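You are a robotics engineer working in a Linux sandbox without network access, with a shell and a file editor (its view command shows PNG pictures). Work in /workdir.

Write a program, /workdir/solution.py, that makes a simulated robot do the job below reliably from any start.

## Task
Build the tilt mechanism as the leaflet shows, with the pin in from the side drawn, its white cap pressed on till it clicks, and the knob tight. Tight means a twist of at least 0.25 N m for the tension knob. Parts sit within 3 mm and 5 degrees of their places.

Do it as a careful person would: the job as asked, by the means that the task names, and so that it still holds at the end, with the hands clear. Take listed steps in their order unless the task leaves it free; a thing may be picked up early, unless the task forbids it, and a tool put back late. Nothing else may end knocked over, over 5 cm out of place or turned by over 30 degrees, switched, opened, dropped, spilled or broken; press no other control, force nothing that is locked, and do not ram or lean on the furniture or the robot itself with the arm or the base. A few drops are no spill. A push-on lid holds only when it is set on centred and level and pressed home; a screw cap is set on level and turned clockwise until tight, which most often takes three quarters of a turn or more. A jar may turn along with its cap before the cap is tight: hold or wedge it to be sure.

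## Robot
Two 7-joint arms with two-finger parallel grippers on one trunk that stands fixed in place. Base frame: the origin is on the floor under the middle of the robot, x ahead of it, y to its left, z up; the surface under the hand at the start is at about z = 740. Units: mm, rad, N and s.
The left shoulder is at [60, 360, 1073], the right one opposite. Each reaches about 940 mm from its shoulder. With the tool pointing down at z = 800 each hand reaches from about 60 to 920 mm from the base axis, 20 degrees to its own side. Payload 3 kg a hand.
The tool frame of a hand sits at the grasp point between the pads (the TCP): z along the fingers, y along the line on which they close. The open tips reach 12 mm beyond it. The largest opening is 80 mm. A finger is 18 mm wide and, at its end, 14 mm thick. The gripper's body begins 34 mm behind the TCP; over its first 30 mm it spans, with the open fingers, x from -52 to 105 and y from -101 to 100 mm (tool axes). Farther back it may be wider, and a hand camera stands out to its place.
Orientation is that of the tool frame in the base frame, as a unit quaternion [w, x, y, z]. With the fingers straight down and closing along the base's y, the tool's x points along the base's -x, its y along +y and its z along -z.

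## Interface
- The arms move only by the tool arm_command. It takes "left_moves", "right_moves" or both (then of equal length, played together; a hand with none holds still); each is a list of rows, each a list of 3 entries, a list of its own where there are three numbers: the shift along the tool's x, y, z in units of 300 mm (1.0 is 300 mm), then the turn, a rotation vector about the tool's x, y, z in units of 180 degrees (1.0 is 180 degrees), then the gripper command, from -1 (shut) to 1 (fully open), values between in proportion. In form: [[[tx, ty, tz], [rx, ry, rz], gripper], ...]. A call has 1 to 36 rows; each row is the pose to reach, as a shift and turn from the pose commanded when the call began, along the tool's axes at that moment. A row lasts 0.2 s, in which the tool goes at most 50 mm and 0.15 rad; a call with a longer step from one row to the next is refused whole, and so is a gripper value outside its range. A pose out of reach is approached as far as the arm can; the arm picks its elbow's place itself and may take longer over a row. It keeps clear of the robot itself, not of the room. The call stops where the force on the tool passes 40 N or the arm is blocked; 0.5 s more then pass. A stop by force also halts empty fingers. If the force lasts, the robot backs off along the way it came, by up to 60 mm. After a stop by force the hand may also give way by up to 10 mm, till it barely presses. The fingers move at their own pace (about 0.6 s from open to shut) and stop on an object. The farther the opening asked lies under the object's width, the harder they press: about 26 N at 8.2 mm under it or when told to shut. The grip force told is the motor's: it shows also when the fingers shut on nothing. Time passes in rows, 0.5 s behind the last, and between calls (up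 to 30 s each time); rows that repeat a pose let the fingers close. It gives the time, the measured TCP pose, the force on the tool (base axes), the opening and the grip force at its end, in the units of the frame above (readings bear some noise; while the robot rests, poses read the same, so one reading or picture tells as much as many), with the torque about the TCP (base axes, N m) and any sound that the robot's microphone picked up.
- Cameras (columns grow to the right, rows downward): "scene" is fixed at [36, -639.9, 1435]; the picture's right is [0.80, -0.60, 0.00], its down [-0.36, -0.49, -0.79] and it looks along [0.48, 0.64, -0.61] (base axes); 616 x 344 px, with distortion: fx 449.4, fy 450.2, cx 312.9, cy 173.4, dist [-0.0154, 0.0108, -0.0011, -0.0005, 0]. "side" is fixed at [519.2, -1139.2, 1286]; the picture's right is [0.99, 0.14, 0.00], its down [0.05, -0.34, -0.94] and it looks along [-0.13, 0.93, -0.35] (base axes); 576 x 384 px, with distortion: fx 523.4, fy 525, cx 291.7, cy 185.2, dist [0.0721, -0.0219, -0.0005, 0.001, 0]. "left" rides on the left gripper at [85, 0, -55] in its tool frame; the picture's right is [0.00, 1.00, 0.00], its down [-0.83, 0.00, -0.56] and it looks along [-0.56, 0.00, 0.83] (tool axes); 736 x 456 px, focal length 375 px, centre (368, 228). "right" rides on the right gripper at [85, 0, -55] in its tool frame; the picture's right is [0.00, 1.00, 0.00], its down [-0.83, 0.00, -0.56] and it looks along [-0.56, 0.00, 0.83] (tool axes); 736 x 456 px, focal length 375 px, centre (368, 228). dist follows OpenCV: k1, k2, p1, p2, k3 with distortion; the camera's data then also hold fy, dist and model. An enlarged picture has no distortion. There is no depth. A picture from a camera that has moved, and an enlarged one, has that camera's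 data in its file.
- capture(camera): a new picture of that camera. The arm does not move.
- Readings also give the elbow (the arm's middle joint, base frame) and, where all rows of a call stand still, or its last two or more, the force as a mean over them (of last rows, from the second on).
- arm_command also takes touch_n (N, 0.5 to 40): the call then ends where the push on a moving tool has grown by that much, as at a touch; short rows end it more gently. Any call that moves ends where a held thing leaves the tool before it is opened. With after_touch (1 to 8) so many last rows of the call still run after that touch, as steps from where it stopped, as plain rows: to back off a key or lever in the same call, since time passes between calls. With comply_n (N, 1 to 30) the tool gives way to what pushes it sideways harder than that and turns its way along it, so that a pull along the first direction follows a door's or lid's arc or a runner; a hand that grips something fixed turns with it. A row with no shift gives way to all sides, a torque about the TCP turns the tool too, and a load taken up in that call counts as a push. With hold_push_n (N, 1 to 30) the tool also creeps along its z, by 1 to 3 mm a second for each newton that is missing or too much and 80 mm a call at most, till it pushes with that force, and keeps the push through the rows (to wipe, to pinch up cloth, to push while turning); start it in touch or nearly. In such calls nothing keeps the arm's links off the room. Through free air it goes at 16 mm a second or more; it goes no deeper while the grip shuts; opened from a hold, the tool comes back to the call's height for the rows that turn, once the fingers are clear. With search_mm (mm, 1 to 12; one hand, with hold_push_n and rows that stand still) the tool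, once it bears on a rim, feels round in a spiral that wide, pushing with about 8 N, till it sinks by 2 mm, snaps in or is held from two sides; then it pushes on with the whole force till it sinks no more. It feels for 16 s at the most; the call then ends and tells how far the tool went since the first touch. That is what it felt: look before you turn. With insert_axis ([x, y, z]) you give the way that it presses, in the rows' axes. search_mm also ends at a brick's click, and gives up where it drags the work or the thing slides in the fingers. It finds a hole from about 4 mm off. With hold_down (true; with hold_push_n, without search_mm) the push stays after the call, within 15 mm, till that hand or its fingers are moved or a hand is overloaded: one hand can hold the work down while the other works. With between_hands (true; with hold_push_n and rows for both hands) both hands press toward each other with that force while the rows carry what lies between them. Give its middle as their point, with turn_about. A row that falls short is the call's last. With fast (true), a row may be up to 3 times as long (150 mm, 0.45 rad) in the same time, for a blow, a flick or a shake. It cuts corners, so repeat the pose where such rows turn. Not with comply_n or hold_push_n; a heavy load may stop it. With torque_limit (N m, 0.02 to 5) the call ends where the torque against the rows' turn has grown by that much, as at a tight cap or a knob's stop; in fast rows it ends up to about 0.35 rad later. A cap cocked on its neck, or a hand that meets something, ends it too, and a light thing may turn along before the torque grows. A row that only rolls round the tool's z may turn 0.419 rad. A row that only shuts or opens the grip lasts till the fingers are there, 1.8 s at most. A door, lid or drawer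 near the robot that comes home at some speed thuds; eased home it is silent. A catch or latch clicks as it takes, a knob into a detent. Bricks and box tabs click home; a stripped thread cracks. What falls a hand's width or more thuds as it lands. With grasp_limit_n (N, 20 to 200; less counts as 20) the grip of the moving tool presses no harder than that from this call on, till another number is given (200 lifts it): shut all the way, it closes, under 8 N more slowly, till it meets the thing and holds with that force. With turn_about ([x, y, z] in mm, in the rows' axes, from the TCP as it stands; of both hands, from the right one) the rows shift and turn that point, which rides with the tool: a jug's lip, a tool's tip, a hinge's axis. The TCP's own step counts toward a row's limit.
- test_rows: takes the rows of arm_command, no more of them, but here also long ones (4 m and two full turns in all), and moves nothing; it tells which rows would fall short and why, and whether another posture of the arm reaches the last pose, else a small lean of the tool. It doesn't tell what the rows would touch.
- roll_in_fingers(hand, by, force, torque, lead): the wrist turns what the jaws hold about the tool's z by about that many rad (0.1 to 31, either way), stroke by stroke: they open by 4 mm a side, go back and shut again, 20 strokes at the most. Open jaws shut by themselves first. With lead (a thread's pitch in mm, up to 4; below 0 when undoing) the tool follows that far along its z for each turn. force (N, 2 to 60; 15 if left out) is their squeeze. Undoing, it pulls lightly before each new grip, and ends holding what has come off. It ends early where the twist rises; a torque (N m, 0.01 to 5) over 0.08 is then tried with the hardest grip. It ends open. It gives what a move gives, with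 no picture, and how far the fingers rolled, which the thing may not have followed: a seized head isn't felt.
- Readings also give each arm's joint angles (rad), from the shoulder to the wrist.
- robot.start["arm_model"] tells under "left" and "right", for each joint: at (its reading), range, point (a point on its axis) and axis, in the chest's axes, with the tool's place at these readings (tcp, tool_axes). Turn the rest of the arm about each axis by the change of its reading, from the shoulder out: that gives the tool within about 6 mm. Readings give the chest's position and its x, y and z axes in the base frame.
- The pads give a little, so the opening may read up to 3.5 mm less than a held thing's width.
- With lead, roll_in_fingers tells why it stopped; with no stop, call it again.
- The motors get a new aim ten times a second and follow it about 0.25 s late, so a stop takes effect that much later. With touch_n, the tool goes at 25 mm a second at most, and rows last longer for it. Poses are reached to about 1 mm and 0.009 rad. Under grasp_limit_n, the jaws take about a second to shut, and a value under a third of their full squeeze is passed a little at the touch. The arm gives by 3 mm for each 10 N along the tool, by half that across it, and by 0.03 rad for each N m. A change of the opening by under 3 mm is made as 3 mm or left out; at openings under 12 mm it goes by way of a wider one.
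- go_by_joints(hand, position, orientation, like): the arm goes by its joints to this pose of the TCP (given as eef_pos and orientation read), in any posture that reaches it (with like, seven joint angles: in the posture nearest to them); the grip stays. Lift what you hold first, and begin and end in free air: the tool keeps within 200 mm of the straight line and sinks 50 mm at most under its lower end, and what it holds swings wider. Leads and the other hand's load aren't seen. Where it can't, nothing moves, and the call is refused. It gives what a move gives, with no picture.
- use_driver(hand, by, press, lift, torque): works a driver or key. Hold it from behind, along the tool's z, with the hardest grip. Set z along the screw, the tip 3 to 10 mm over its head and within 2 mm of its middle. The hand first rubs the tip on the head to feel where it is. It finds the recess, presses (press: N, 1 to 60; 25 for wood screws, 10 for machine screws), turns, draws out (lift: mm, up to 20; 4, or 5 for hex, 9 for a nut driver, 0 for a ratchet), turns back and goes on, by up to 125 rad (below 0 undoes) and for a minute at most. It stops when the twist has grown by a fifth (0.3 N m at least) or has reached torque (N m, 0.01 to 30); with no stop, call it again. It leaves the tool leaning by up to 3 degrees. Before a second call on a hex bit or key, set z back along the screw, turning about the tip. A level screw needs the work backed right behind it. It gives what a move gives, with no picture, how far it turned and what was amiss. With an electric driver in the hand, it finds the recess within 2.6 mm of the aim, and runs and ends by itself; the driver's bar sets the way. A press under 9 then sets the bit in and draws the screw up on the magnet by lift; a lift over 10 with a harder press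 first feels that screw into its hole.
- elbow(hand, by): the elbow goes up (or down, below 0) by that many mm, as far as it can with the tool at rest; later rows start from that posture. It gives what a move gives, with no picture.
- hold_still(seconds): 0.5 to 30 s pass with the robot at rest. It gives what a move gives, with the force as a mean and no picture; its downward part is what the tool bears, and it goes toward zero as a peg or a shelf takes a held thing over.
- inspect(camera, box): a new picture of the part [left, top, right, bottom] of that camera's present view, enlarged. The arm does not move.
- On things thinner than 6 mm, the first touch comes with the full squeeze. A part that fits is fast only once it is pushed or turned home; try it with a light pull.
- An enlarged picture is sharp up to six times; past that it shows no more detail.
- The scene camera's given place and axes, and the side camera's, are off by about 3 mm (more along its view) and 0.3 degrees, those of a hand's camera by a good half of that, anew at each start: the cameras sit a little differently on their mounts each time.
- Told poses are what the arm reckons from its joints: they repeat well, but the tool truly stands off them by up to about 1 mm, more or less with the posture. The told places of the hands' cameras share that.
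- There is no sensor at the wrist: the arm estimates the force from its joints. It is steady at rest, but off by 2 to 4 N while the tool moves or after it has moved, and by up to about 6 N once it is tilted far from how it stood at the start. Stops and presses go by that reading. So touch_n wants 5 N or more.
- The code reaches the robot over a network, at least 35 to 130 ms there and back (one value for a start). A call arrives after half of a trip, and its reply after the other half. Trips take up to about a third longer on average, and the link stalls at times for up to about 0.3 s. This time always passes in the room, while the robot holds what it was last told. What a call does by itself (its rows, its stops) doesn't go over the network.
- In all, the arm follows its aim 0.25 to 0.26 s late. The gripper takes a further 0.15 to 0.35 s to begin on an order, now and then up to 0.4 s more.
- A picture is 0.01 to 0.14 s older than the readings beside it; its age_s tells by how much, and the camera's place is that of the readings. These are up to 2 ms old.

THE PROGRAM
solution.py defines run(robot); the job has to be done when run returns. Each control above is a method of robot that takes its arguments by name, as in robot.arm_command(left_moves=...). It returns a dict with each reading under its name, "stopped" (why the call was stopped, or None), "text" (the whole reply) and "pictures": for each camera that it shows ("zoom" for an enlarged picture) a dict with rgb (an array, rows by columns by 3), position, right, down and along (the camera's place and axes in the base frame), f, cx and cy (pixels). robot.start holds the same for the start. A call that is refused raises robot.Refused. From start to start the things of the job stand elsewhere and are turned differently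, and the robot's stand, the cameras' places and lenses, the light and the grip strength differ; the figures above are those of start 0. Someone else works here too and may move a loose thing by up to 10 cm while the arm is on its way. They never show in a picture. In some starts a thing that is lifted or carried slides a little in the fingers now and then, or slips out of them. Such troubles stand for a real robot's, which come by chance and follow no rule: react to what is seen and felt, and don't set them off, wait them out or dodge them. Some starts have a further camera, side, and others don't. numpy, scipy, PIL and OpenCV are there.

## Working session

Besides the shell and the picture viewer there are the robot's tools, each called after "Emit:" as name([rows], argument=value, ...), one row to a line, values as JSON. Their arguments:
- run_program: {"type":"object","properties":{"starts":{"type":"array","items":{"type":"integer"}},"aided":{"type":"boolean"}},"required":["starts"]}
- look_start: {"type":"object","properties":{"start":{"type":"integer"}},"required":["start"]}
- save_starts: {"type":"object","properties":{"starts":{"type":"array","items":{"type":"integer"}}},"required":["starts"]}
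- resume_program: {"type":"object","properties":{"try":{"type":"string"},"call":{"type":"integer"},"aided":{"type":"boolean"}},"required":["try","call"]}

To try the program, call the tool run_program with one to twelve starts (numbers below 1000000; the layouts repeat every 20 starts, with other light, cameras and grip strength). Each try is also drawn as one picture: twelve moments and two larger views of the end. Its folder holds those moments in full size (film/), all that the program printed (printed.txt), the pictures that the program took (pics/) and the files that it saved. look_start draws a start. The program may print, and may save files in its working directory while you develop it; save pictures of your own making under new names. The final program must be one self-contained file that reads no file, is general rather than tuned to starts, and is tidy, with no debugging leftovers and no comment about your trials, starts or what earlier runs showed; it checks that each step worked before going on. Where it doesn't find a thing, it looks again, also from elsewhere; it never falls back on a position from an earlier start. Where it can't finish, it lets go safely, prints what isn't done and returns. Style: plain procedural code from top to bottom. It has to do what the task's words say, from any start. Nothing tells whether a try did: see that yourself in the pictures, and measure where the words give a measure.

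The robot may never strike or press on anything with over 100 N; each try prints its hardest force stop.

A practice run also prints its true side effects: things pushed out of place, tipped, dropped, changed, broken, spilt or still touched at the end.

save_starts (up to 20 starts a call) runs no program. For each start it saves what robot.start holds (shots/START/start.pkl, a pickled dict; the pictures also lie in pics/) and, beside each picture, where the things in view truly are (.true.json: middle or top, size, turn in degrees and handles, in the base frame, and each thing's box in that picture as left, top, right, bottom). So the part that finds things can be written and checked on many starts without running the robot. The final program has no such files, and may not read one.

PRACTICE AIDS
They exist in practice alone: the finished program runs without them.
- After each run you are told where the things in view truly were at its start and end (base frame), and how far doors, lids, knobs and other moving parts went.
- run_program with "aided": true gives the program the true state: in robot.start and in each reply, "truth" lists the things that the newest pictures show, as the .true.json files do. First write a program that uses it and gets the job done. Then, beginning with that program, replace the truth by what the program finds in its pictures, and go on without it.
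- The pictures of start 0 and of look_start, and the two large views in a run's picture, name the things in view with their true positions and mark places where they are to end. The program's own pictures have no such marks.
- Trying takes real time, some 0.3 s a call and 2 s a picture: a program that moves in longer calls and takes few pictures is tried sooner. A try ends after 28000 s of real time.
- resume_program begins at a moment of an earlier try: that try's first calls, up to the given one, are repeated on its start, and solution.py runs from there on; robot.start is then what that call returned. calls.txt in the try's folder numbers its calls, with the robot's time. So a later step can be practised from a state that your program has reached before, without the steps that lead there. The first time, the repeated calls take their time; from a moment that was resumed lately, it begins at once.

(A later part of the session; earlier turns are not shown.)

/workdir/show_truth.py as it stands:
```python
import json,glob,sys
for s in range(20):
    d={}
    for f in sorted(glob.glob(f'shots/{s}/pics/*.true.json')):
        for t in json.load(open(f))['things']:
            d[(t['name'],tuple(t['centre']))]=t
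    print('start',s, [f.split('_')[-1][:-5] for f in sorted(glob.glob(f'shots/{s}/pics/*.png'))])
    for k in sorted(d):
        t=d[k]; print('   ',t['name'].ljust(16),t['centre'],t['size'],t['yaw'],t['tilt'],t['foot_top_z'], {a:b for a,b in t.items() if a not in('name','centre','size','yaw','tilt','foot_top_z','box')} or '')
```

View /tmp/sheet0.png

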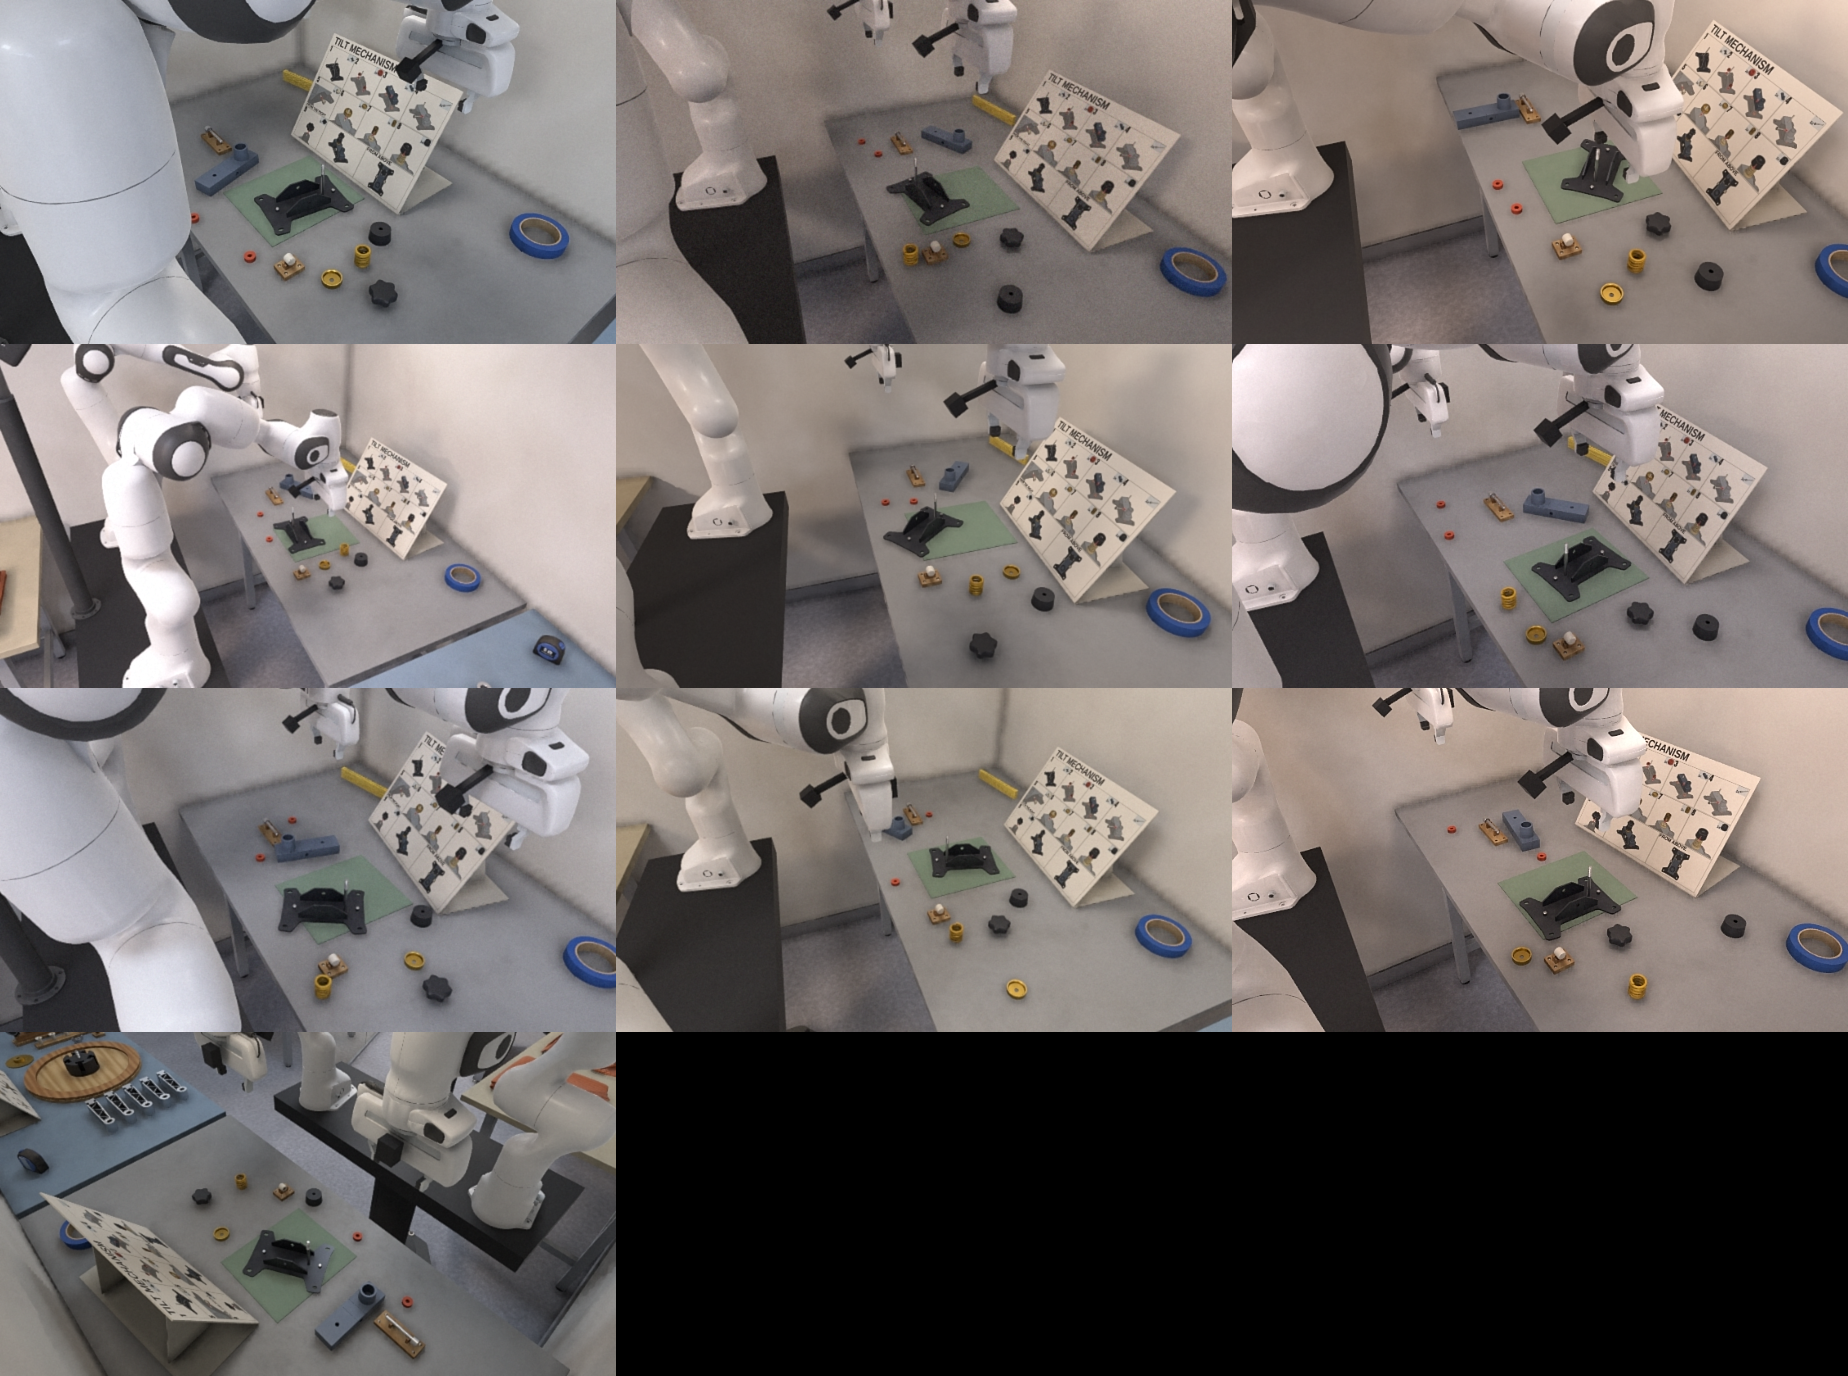

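```bash
cd /workdir; python3 show_truth.py | tail -n +149 | cut -c1-100
cat > lib.py <<'E'
import numpy as np
from scipy.spatial.transform import Rotation as Rot

def quat_R(q):
    return Rot.from_quat([q[1], q[2], q[3], q[0]]).as_matrix()

def down(yaw, tilt=0.0):
    """Tool down; yaw 0 is the start orientation"""
    return Rot.from_euler('z', yaw).as_matrix() @ Rot.from_euler('y', tilt).as_matrix() @ np.diag([-1.0, 1.0, -1.0])

class S: pass
st = S()
def init(robot):
    st.robot = robot
    st.r = robot.start
    st.cmd = {h: (np.array(st.r[h + '_eef_pos'], float), quat_R(st.r[h + '_orientation'])) for h in ('left', 'right')}
    st.grip = {h: st.r[h+'_opening'] for h in ('left', 'right')}

def move(h, p=None, R=None, grip=None, step=45.0, astep=0.14, **kw):
    p0, R0 = st.cmd[h]
    p = p0 if p is None else np.array(p, float)
    R = R0 if R is None else R
    if grip is not None: st.grip[h] = grip
    d = R0.T @ (p - p0)
    w = Rot.from_matrix(R0.T @ R).as_rotvec()
    n = max(1, int(np.ceil(max(np.linalg.norm(d) / step, np.linalg.norm(w) / astep))))
    rows = [[list(d * k / n / 300), list(w * k / n / np.pi), st.grip[h] / 40 - 1] for k in range(1, n + 1)]
    r = st.robot.arm_command(**{h + '_moves': rows}, **kw)
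    st.r = r
    st.cmd[h] = (p, R)
    if r['stopped']:
        st.cmd[h] = (np.array(r[h + '_eef_pos'], float), quat_R(r[h + '_orientation']))
    return r
E
cat > body.py <<'E'
def run(robot):
    init(robot)
    # leaflet at (733,52,873); look at it square on
    R = down(np.pi) 
    print(robot.test_rows(right_moves=[[[0,0,0],[0,0,1.0],1]])['text'])
    print(robot.test_rows(right_moves=[[[0,0,0],[0,0,-0.99],1]])['text'])
    r = move('left', [500, 330, 1100]); print(r['text']); print(r['pictures'].keys())
    r = move('right', [560, 30, 1080], down(0)); print(r['text'])
    r = robot.capture(camera='right'); print(r['text'])
    for box in ([60,80,280,220],[260,80,480,220],[460,80,680,220],[60,200,280,340],[260,200,480,340],[460,200,680,340]):
        r = robot.inspect(camera='right', box=box)
    print(r['text'], r['pictures']['zoom']['rgb'].shape)
E
cat lib.py body.py > solution.py
```

```text
    tension knob     [545.0, -179.0, 754.0] [46.0, 53.0, 28.0] 3.0 0 [740.0, 768.0] 
    tilt spring      [432.0, -102.0, 760.0] [32.0, 32.0, 40.0] 161.0 0 [740.0, 780.0] 
start 13 ['lef', 'righ', 'scen', 'sid']
    leaflet          [954.0, -6.0, 873.0] [420.0, 193.0, 265.0] -87.0 0 [740.0, 1005.0] 
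    pin cap          [507.0, -190.0, 769.0] [18.0, 18.0, 17.0] 180.0 90 [758.0, 779.0] 
    pivot pin        [595.0, 302.0, 770.0] [18.0, 18.0, 86.0] 0.0 90 [760.0, 780.0] 
    rocker housing   [710.0, 261.0, 770.0] [51.0, 172.0, 60.0] -64.0 0 [740.0, 800.0] 
    rubber stop      [448.0, 98.0, 745.0] [24.0, 24.0, 10.0] 24.0 0 [740.0, 750.0] 
    rubber stop      [620.0, 154.0, 745.0] [24.0, 24.0, 10.0] 34.0 0 [740.0, 750.0] 
    seat plate       [582.0, -54.0, 791.0] [144.0, 200.0, 96.0] -174.0 0 [743.0, 839.0] 
    spring cover     [476.0, -309.0, 753.0] [49.0, 49.0, 27.0] 140.0 0 [740.0, 767.0] 
    spring cup       [680.0, -368.0, 745.0] [40.0, 40.0, 11.0] 69.0 0 [740.0, 751.0] 
    tension knob     [710.0, -269.0, 754.0] [46.0, 53.0, 28.0] 119.0 0 [740.0, 768.0] 
    tilt spring      [559.0, -275.0, 760.0] [32.0, 32.0, 40.0] -160.0 0 [740.0, 780.0] 
start 14 ['lef', 'righ', 'scen', 'sid']
    leaflet          [952.0, 110.0, 873.0] [420.0, 193.0, 265.0] -88.0 0 [740.0, 1005.0] 
    pin cap          [507.0, -140.0, 769.0] [18.0, 18.0, 17.0] 180.0 90 [758.0, 779.0] 
    pivot pin        [595.0, 352.0, 770.0] [18.0, 18.0, 86.0] 0.0 90 [760.0, 780.0] 
    rocker housing   [708.0, 265.0, 770.0] [51.0, 172.0, 60.0] -106.0 0 [740.0, 800.0] 
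    rubber stop      [439.0, 247.0, 745.0] [24.0, 24.0, 10.0] 146.0 0 [740.0, 750.0] 
    rubber stop      [685.0, 421.0, 745.0] [24.0, 24.0, 10.0] -162.0 0 [740.0, 750.0] 
    seat plate       [617.0, 80.0, 791.0] [144.0, 200.0, 96.0] 178.0 0 [743.0, 839.0] 
    spring cover     [758.0, -148.0, 753.0] [49.0, 49.0, 27.0] 22.0 0 [740.0, 767.0] 
    spring cup       [570.0, -182.0, 745.0] [40.0, 40.0, 11.0] 170.0 0 [740.0, 751.0] 
    tension knob     [582.0, -296.0, 754.0] [46.0, 53.0, 28.0] -150.0 0 [740.0, 768.0] 
    tilt spring      [458.0, -298.0, 760.0] [32.0, 32.0, 40.0] 46.0 0 [740.0, 780.0] 
start 15 ['lef', 'righ', 'scen', 'sid']
    leaflet          [875.0, 73.0, 873.0] [420.0, 193.0, 265.0] -103.0 0 [740.0, 1005.0] 
    pin cap          [457.0, -140.0, 769.0] [18.0, 18.0, 17.0] 180.0 90 [758.0, 779.0] 
    pivot pin        [544.0, 352.0, 770.0] [18.0, 18.0, 86.0] 0.0 90 [760.0, 780.0] 
    rocker housing   [433.0, 207.0, 770.0] [51.0, 172.0, 60.0] -24.0 0 [740.0, 800.0] 
    rubber stop      [481.0, 330.0, 745.0] [24.0, 24.0, 10.0] 54.0 0 [740.0, 750.0] 
    rubber stop      [711.0, 337.0, 745.0] [24.0, 24.0, 10.0] -24.0 0 [740.0, 750.0] 
    seat plate       [609.0, -99.0, 790.0] [144.0, 200.0, 96.0] -88.0 2 [740.0, 840.0] 
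    spring cover     [680.0, -250.0, 753.0] [49.0, 49.0, 27.0] 26.0 0 [740.0, 767.0] 
    spring cup       [428.0, -301.0, 745.0] [40.0, 40.0, 11.0] 161.0 0 [740.0, 751.0] 
    tension knob     [506.0, -296.0, 754.0] [46.0, 53.0, 28.0] 176.0 0 [740.0, 768.0] 
    tilt spring      [396.0, -156.0, 760.0] [32.0, 32.0, 40.0] -42.0 0 [740.0, 780.0] 
start 16 ['lef', 'righ', 'scen', 'sid']
    pin cap          [557.0, -240.0, 769.0] [18.0, 18.0, 17.0] 180.0 90 [758.0, 779.0] 
    pivot pin        [644.0, 252.0, 770.0] [18.0, 18.0, 86.0] 0.0 90 [760.0, 780.0] 
    rocker housing   [737.0, 198.0, 770.0] [51.0, 172.0, 60.0] 13.0 0 [740.0, 800.0] 
    rubber stop      [518.0, -62.0, 745.0] [24.0, 24.0, 10.0] -173.0 0 [740.0, 750.0] 
    rubber stop      [726.0, 79.0, 745.0] [24.0, 24.0, 10.0] -10.0 0 [740.0, 750.0] 
    seat plate       [640.0, -104.0, 791.0] [144.0, 200.0, 96.0] 172.0 0 [743.0, 839.0] 
    spring cover     [849.0, -379.0, 753.0] [49.0, 49.0, 27.0] -69.0 0 [740.0, 767.0] 
    spring cup       [612.0, -351.0, 745.0] [40.0, 40.0, 11.0] 90.0 0 [740.0, 751.0] 
    tension knob     [793.0, -224.0, 754.0] [46.0, 53.0, 28.0] 159.0 0 [740.0, 768.0] 
    tilt spring      [496.0, -360.0, 760.0] [32.0, 32.0, 40.0] 141.0 0 [740.0, 780.0] 
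start 17 ['lef', 'righ', 'scen', 'sid']
    leaflet          [922.0, 49.0, 873.0] [420.0, 193.0, 265.0] -93.0 0 [740.0, 1005.0] 
    pin cap          [507.0, -90.0, 769.0] [18.0, 18.0, 17.0] 180.0 90 [758.0, 779.0] 
    pivot pin        [595.0, 402.0, 770.0] [18.0, 18.0, 86.0] 0.0 90 [760.0, 780.0] 
    rocker housing   [636.0, 291.0, 770.0] [51.0, 172.0, 60.0] -91.0 0 [740.0, 800.0] 
    rubber stop      [495.0, 381.0, 745.0] [24.0, 24.0, 10.0] 14.0 0 [740.0, 750.0] 
    rubber stop      [724.0, 396.0, 745.0] [24.0, 24.0, 10.0] 51.0 0 [740.0, 750.0] 
    seat plate       [591.0, 142.0, 791.0] [144.0, 200.0, 96.0] -178.0 0 [743.0, 839.0] 
    spring cover     [482.0, -236.0, 753.0] [49.0, 49.0, 27.0] 155.0 0 [740.0, 767.0] 
    spring cup       [606.0, -145.0, 745.0] [40.0, 40.0, 11.0] -138.0 0 [740.0, 751.0] 
    tension knob     [451.0, 17.0, 754.0] [46.0, 53.0, 28.0] 82.0 0 [740.0, 768.0] 
    tilt spring      [759.0, -154.0, 760.0] [32.0, 32.0, 40.0] 19.0 0 [740.0, 780.0] 
start 18 ['lef', 'righ', 'scen', 'sid']
    leaflet          [927.0, 64.0, 873.0] [420.0, 193.0, 265.0] -95.0 0 [740.0, 1005.0] 
    pin cap          [507.0, -40.0, 769.0] [18.0, 18.0, 17.0] 180.0 90 [758.0, 779.0] 
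    pivot pin        [595.0, 452.0, 770.0] [18.0, 18.0, 86.0] 0.0 90 [760.0, 780.0] 
    rocker housing   [743.0, 402.0, 770.0] [51.0, 172.0, 60.0] -9.0 0 [740.0, 800.0] 
    rubber stop      [614.0, -2.0, 745.0] [24.0, 24.0, 10.0] 148.0 0 [740.0, 750.0] 
    rubber stop      [650.0, 344.0, 745.0] [24.0, 24.0, 10.0] 145.0 0 [740.0, 750.0] 
    seat plate       [635.0, 117.0, 791.0] [144.0, 200.0, 96.0] 90.0 0 [743.0, 839.0] 
    spring cover     [746.0, -159.0, 753.0] [49.0, 49.0, 27.0] -75.0 0 [740.0, 767.0] 
    spring cup       [643.0, -133.0, 745.0] [40.0, 40.0, 11.0] 148.0 0 [740.0, 751.0] 
    tension knob     [546.0, -174.0, 754.0] [46.0, 53.0, 28.0] -85.0 0 [740.0, 768.0] 
    tilt spring      [466.0, 6.0, 760.0] [32.0, 32.0, 40.0] -159.0 0 [740.0, 780.0] 
start 19 ['lef', 'righ', 'scen', 'sid']
    pin cap          [507.0, -40.0, 769.0] [18.0, 18.0, 17.0] 180.0 90 [758.0, 779.0] 
    pivot pin        [595.0, 452.0, 770.0] [18.0, 18.0, 86.0] 0.0 90 [760.0, 780.0] 
    rocker housing   [473.0, 226.0, 770.0] [51.0, 172.0, 60.0] 174.0 0 [740.0, 800.0] 
    rubber stop      [705.0, 394.0, 745.0] [24.0, 24.0, 10.0] 30.0 0 [740.0, 750.0] 
    rubber stop      [746.0, 504.0, 745.0] [24.0, 24.0, 10.0] -25.0 0 [740.0, 750.0] 
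    seat plate       [655.0, 209.0, 791.0] [144.0, 200.0, 96.0] -136.0 0 [743.0, 839.0] 
    spring cover     [754.0, -216.0, 753.0] [49.0, 49.0, 27.0] 17.0 0 [740.0, 767.0] 
    spring cup       [523.0, -158.0, 745.0] [40.0, 40.0, 11.0] 123.0 0 [740.0, 751.0] 
    tension knob     [656.0, -66.0, 754.0] [46.0, 53.0, 28.0] 3.0 0 [740.0, 768.0] 
    tilt spring      [591.0, -65.0, 760.0] [32.0, 32.0, 40.0] -50.0 0 [740.0, 780.0] 
```

Emit:
run_program(starts=[0], aided=true)

```text
start 0: the program ran to its end; ended at 5 s after 11 calls; force stops 0; side effects: none; picture: runs/002_start0/film.png
truly, at the start (base frame, mm): seat plate middle [492.0, 1.0, 791.0], turned -99.0 degrees; rubber stop middle [307.0, -68.0, 745.0], turned 96.0 degrees; rubber stop middle [265.0, 106.0, 745.0], turned 160.0 degrees; rocker housing middle [405.0, 204.0, 770.0], turned 107.0 degrees; pivot pin middle [444.0, 352.0, 770.0], turned 0.0 degrees; spring cup middle [405.0, -213.0, 745.0], turned 73.0 degrees; tilt spring middle [482.0, -213.0, 760.0], turned 103.0 degrees; spring cover middle [559.0, -184.0, 753.0], turned -147.0 degrees; pin cap middle [357.0, -140.0, 769.0], turned 180.0 degrees; tension knob middle [453.0, -303.0, 754.0], turned 151.0 degrees; leaflet middle [733.0, 52.0, 873.0], turned -90.0 degrees; masking tape middle [825.0, -390.0, 752.0], turned -90.0 degrees; folding rule middle [845.0, 460.0, 757.0], turned -80.0 degrees
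truly, at the end (base frame, mm): seat plate middle [492.0, 1.0, 791.0], turned -99.0 degrees; rubber stop middle [307.0, -68.0, 745.0], turned 96.0 degrees; rubber stop middle [265.0, 106.0, 745.0], turned 160.0 degrees; rocker housing middle [405.0, 204.0, 770.0], turned 107.0 degrees; pivot pin middle [444.0, 352.0, 770.0], turned 0.0 degrees; spring cup middle [405.0, -213.0, 745.0], turned 73.0 degrees; tilt spring middle [482.0, -213.0, 760.0], turned 103.0 degrees; spring cover middle [559.0, -184.0, 753.0], turned -147.0 degrees; pin cap middle [357.0, -140.0, 769.0], turned 180.0 degrees; tension knob middle [453.0, -303.0, 754.0], turned 151.0 degrees; leaflet middle [733.0, 52.0, 873.0], turned -90.0 degrees
right hand would fall short: row 1 (row 1: joint 7 at its end (1 is at the shoulder); short by 0.0 mm and 0.471 rad; another posture of the arm reaches the last pose)
every row is in reach
time_s: 2.4
left_eef_pos: [501.1, 329.6, 1100.6]
left_orientation: [0.0, -0.001, 1.0, 0.0]
left_force: [-0.9, 0.5, -1.2]
left_torque: [-0.05, -0.22, -0.08]
left_opening: 80.0
left_finger_force: 0.0
left_joint angles: [0.037, -0.342, 0.03, 2.358, 0.01, 1.126, 0.061]
left_elbow: [32.1, 359.1, 1398.0]
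right_eef_pos: [608.5, -235.9, 1088.1]
right_orientation: [-0.001, 0.0, 1.0, 0.0]
right_force: [-1.4, 0.5, 0.2]
right_torque: [-0.08, -0.01, -0.01]
right_opening: 80.0
right_finger_force: 0.0
right_joint angles: [0.14, 0.031, 0.082, 1.983, -0.002, 1.127, 0.223]
right_elbow: [150.2, -340.0, 1386.2]
left joints allow a turn about the tool's z of: [4.538, -2.094]
chest position: [-0.1, -0.0, 1073.0]
chest axes: [[1.0, 0.0, 0.0], [0.0, 1.0, 0.0], [0.0, 0.0, 1.0]]
dict_keys([])
time_s: 4.4
left_eef_pos: [501.0, 329.4, 1100.7]
left_orientation: [0.0, 0.0, 1.0, 0.0]
left_force: [-0.2, 0.8, -0.6]
left_torque: [0.08, -0.16, -0.03]
left_opening: 80.0
left_finger_force: 0.0
left_joint angles: [0.037, -0.342, 0.03, 2.358, 0.01, 1.126, 0.061]
left_elbow: [32.1, 359.1, 1398.0]
right_eef_pos: [560.2, 30.0, 1081.0]
right_orientation: [0.0, 0.0, 1.0, -0.002]
right_force: [-1.0, 0.8, 0.9]
right_torque: [-0.08, -0.03, -0.16]
right_opening: 80.0
right_finger_force: 0.1
right_joint angles: [0.412, 0.269, 0.281, 1.7, -0.082, 1.187, 0.716]
right_elbow: [197.8, -274.9, 1357.1]
right joints allow a turn about the tool's z of: [1.396, -4.887]
chest position: [-0.1, -0.3, 1073.0]
chest axes: [[1.0, 0.0, 0.0], [0.0, 1.0, 0.0003], [0.0, -0.0003, 1.0]]
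taken
3.26 times; it has an f, cx and cy of its own (456, 736, 3)
```

```bash
cd /workdir; ls runs/002_start0 runs/002_start0/*/; cat runs/002_start0/calls.txt; cat > montage.py <<'E'
import sys
from PIL import Image
# usage: montage.py out cols scale rot files...
out, cols, scale, rot = sys.argv[1], int(sys.argv[2]), float(sys.argv[3]), int(sys.argv[4])
ims=[Image.open(f).convert('RGB').rotate(rot,expand=True) for f in sys.argv[5:]]
ims=[i.resize((int(i.width*scale),int(i.height*scale)),Image.LANCZOS) for i in ims]
w=max(i.width for i in ims);h=max(i.height for i in ims)
W=Image.new('RGB',(w*cols,h*((len(ims)+cols-1)//cols)))
for k,i in enumerate(ims): W.paste(i,((k%cols)*w,(k//cols)*h))
W.save(out)
E
python3 montage.py /tmp/m.png 3 0.85 180 $(ls -r runs/002_start0/pics/*zoom*.png)
```

```text
runs/002_start0:
calls.txt
film
film.png
pics
printed.txt
solution.py

runs/002_start0/film/:
00_0s.png
01_0s.png
02_0s.png
03_5s.png
04_5s.png
05_5s.png
06_5s.png
07_5s.png
08_5s.png
09_5s.png
10_5s.png
11_5s.png

runs/002_start0/pics/:
000_left.json
000_left.png
000_right.json
000_right.png
000_scene.json
000_scene.png
000_side.json
000_side.png
005_right.json
005_right.png
006_zoom.json
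006_zoom.png
007_zoom.json
007_zoom.png
008_zoom.json
008_zoom.png
009_zoom.json
009_zoom.png
010_zoom.json
010_zoom.png
012_zoom.json
012_zoom.png
1 0.1 s test_rows
2 0.2 s test_rows
3 2.4 s arm_command
4 4.4 s arm_command
5 4.5 s capture
6 4.6 s inspect
7 4.7 s inspect
8 4.8 s inspect
9 4.9 s inspect
10 5.0 s inspect
11 5.1 s inspect
```

View /tmp/m.png

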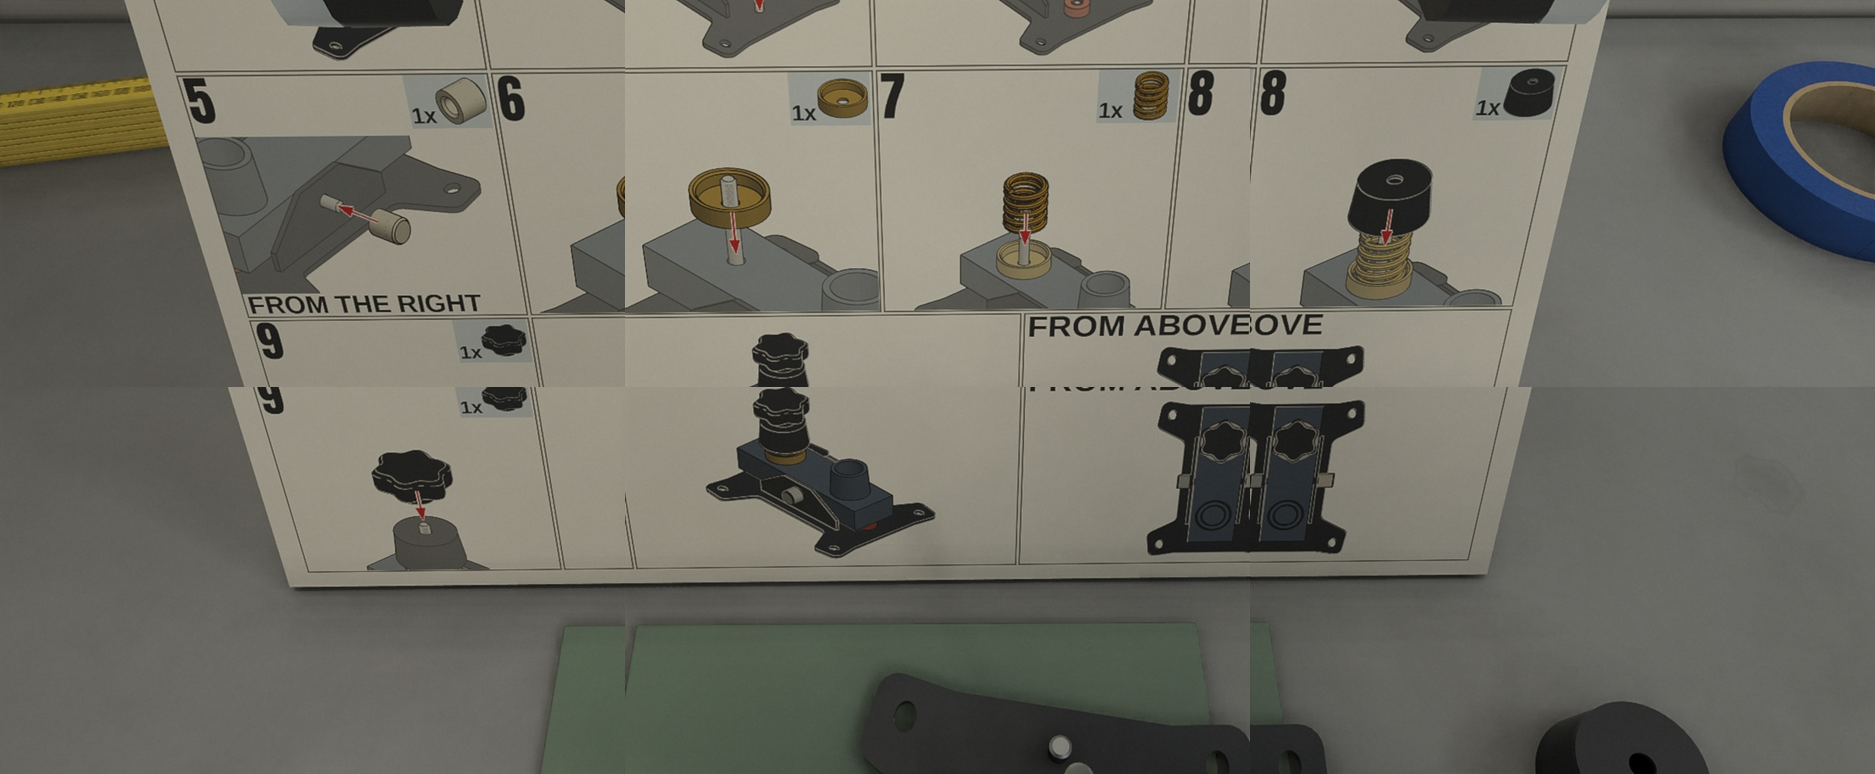

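```bash
cd /workdir; cat >> lib.py <<'E'

CAM_P = np.array([85.0, 0, -55])
CAM_A = np.array([-0.56, 0, 0.8285])
def aim(h, target, dist, yaw, pitch):
    """pose whose camera looks at target; pitch 0 = straight down, >0 looks forward"""
    R = down(yaw, 0.5944 - pitch)
    c = np.array(target, float) - dist * (R @ CAM_A)
    return c - R @ CAM_P, R

def project(pic, P):
    d = np.atleast_2d(P) - np.array(pic['position'])
    z = d @ np.array(pic['along'])
    return np.stack([pic['cx'] + pic['f'] * (d @ np.array(pic['right'])) / z, pic['cy'] + pic['f'] * (d @ np.array(pic['down'])) / z], -1)

def zoom(h, pic, P, w):
    u, v = project(pic, P)[0]
    hh = w * 456 / 736
    u = np.clip(u, w/2, 736-w/2); v = np.clip(v, hh/2, 456-hh/2)
    return st.robot.inspect(camera=h, box=[int(u - w / 2), int(v - hh / 2), int(u + w / 2), int(v + hh / 2)])['pictures']['zoom']
E
cat > body.py <<'E'
def run(robot):
    init(robot)
    r = move('left', [450, 400, 1100])
    r = move('right', [600, 50, 1160], down(0))
    pic = robot.capture(camera='right')['pictures']['right']
    for y in (200, 100, 0, -100):
        zoom('right', pic, [765, y, 930], 200)
    zoom('right', pic, [710, 200, 850], 140)
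    zoom('right', pic, [660, 50, 780], 140)
    zoom('right', pic, [660, -80, 780], 140)
    def view(h, t, d, yaw, pitch, w):
        move(h, *aim(h, t, d, yaw, pitch))
        pic = robot.capture(camera=h)['pictures'][h]
        zoom(h, pic, t, w)
    view('right', [492, 1, 760], 280, 0, 0, 400)
    view('right', [492, 1, 760], 280, 0, 0.6, 400)
    view('right', [492, 1, 760], 280, 1.3, 0.8, 400)
    view('right', [357, -140, 760], 220, 0, 0.6, 160)
    view('right', [357, -140, 760], 220, 1.2, 0.8, 160)
    view('right', [357, -140, 760], 220, 0, 0, 160)
    view('right', [480, -240, 760], 240, 0, 0.0, 500)
    view('right', [480, -240, 760], 240, 0, 0.8, 500)
    move('right', [500, -300, 1100], down(0))
    view('left', [405, 204, 770], 260, 0, 0, 400)
    view('left', [405, 204, 770], 260, -1.2, 0.8, 400)
    view('left', [444, 352, 770], 220, 0, 0, 260)
    view('left', [444, 352, 770], 220, 0, 0.8, 260)
    view('left', [265, 106, 745], 220, 0, 0.3, 130)
E
cat lib.py body.py > solution.py
```

```text
(no output)
```

Emit:
run_program(starts=[0])

```text
start 0: the program ran to its end; ended at 42 s after 50 calls; force stops 0; side effects: none; picture: runs/003_start0/film.png
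truly, at the start (base frame, mm): seat plate middle [492.0, 1.0, 791.0], turned -99.0 degrees; rubber stop middle [307.0, -68.0, 745.0], turned 96.0 degrees; rubber stop middle [265.0, 106.0, 745.0], turned 160.0 degrees; rocker housing middle [405.0, 204.0, 770.0], turned 107.0 degrees; pivot pin middle [444.0, 352.0, 770.0], turned 0.0 degrees; spring cup middle [405.0, -213.0, 745.0], turned 73.0 degrees; tilt spring middle [482.0, -213.0, 760.0], turned 103.0 degrees; spring cover middle [559.0, -184.0, 753.0], turned -147.0 degrees; pin cap middle [357.0, -140.0, 769.0], turned 180.0 degrees; tension knob middle [453.0, -303.0, 754.0], turned 151.0 degrees; leaflet middle [733.0, 52.0, 873.0], turned -90.0 degrees; masking tape middle [825.0, -390.0, 752.0], turned -90.0 degrees; folding rule middle [845.0, 460.0, 757.0], turned -80.0 degrees
truly, at the end (base frame, mm): seat plate middle [506.0, 57.0, 791.0], turned -100.0 degrees; rubber stop middle [307.0, -68.0, 745.0], turned 96.0 degrees; rubber stop middle [265.0, 106.0, 745.0], turned 160.0 degrees; rocker housing middle [405.0, 204.0, 770.0], turned 107.0 degrees; pivot pin middle [444.0, 352.0, 770.0], turned 0.0 degrees; spring cup middle [405.0, -213.0, 745.0], turned 73.0 degrees; tilt spring middle [482.0, -213.0, 760.0], turned 103.0 degrees; spring cover middle [559.0, -184.0, 753.0], turned -147.0 degrees; pin cap middle [357.0, -140.0, 769.0], turned 180.0 degrees; tension knob middle [453.0, -303.0, 754.0], turned 151.0 degrees
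```

```bash
cd /workdir; ls runs/003_start0/pics/*.png | xargs -n1 basename | tr '\n' ' '; Z=($(ls runs/003_start0/pics/*zoom*.png)); python3 montage.py /tmp/m.png 2 1 180 ${Z[@]:0:6}; python3 montage.py /tmp/m2.png 2 1 180 ${Z[@]:7:6};  python3 montage.py /tmp/m3.png 2 1 180 ${Z[@]:13:7}
```

```text
000_left.png 000_right.png 000_scene.png 000_side.png 003_right.png 004_zoom.png 005_zoom.png 006_zoom.png 007_zoom.png 009_zoom.png 010_zoom.png 011_zoom.png 013_right.png 014_zoom.png 016_right.png 017_zoom.png 020_right.png 021_zoom.png 023_right.png 024_zoom.png 027_right.png 028_zoom.png 030_right.png 031_zoom.png 033_right.png 034_zoom.png 037_right.png 038_zoom.png 041_left.png 042_zoom.png 045_left.png 046_zoom.png 048_left.png 049_zoom.png 052_left.png 053_zoom.png 055_left.png 056_zoom.png 
```

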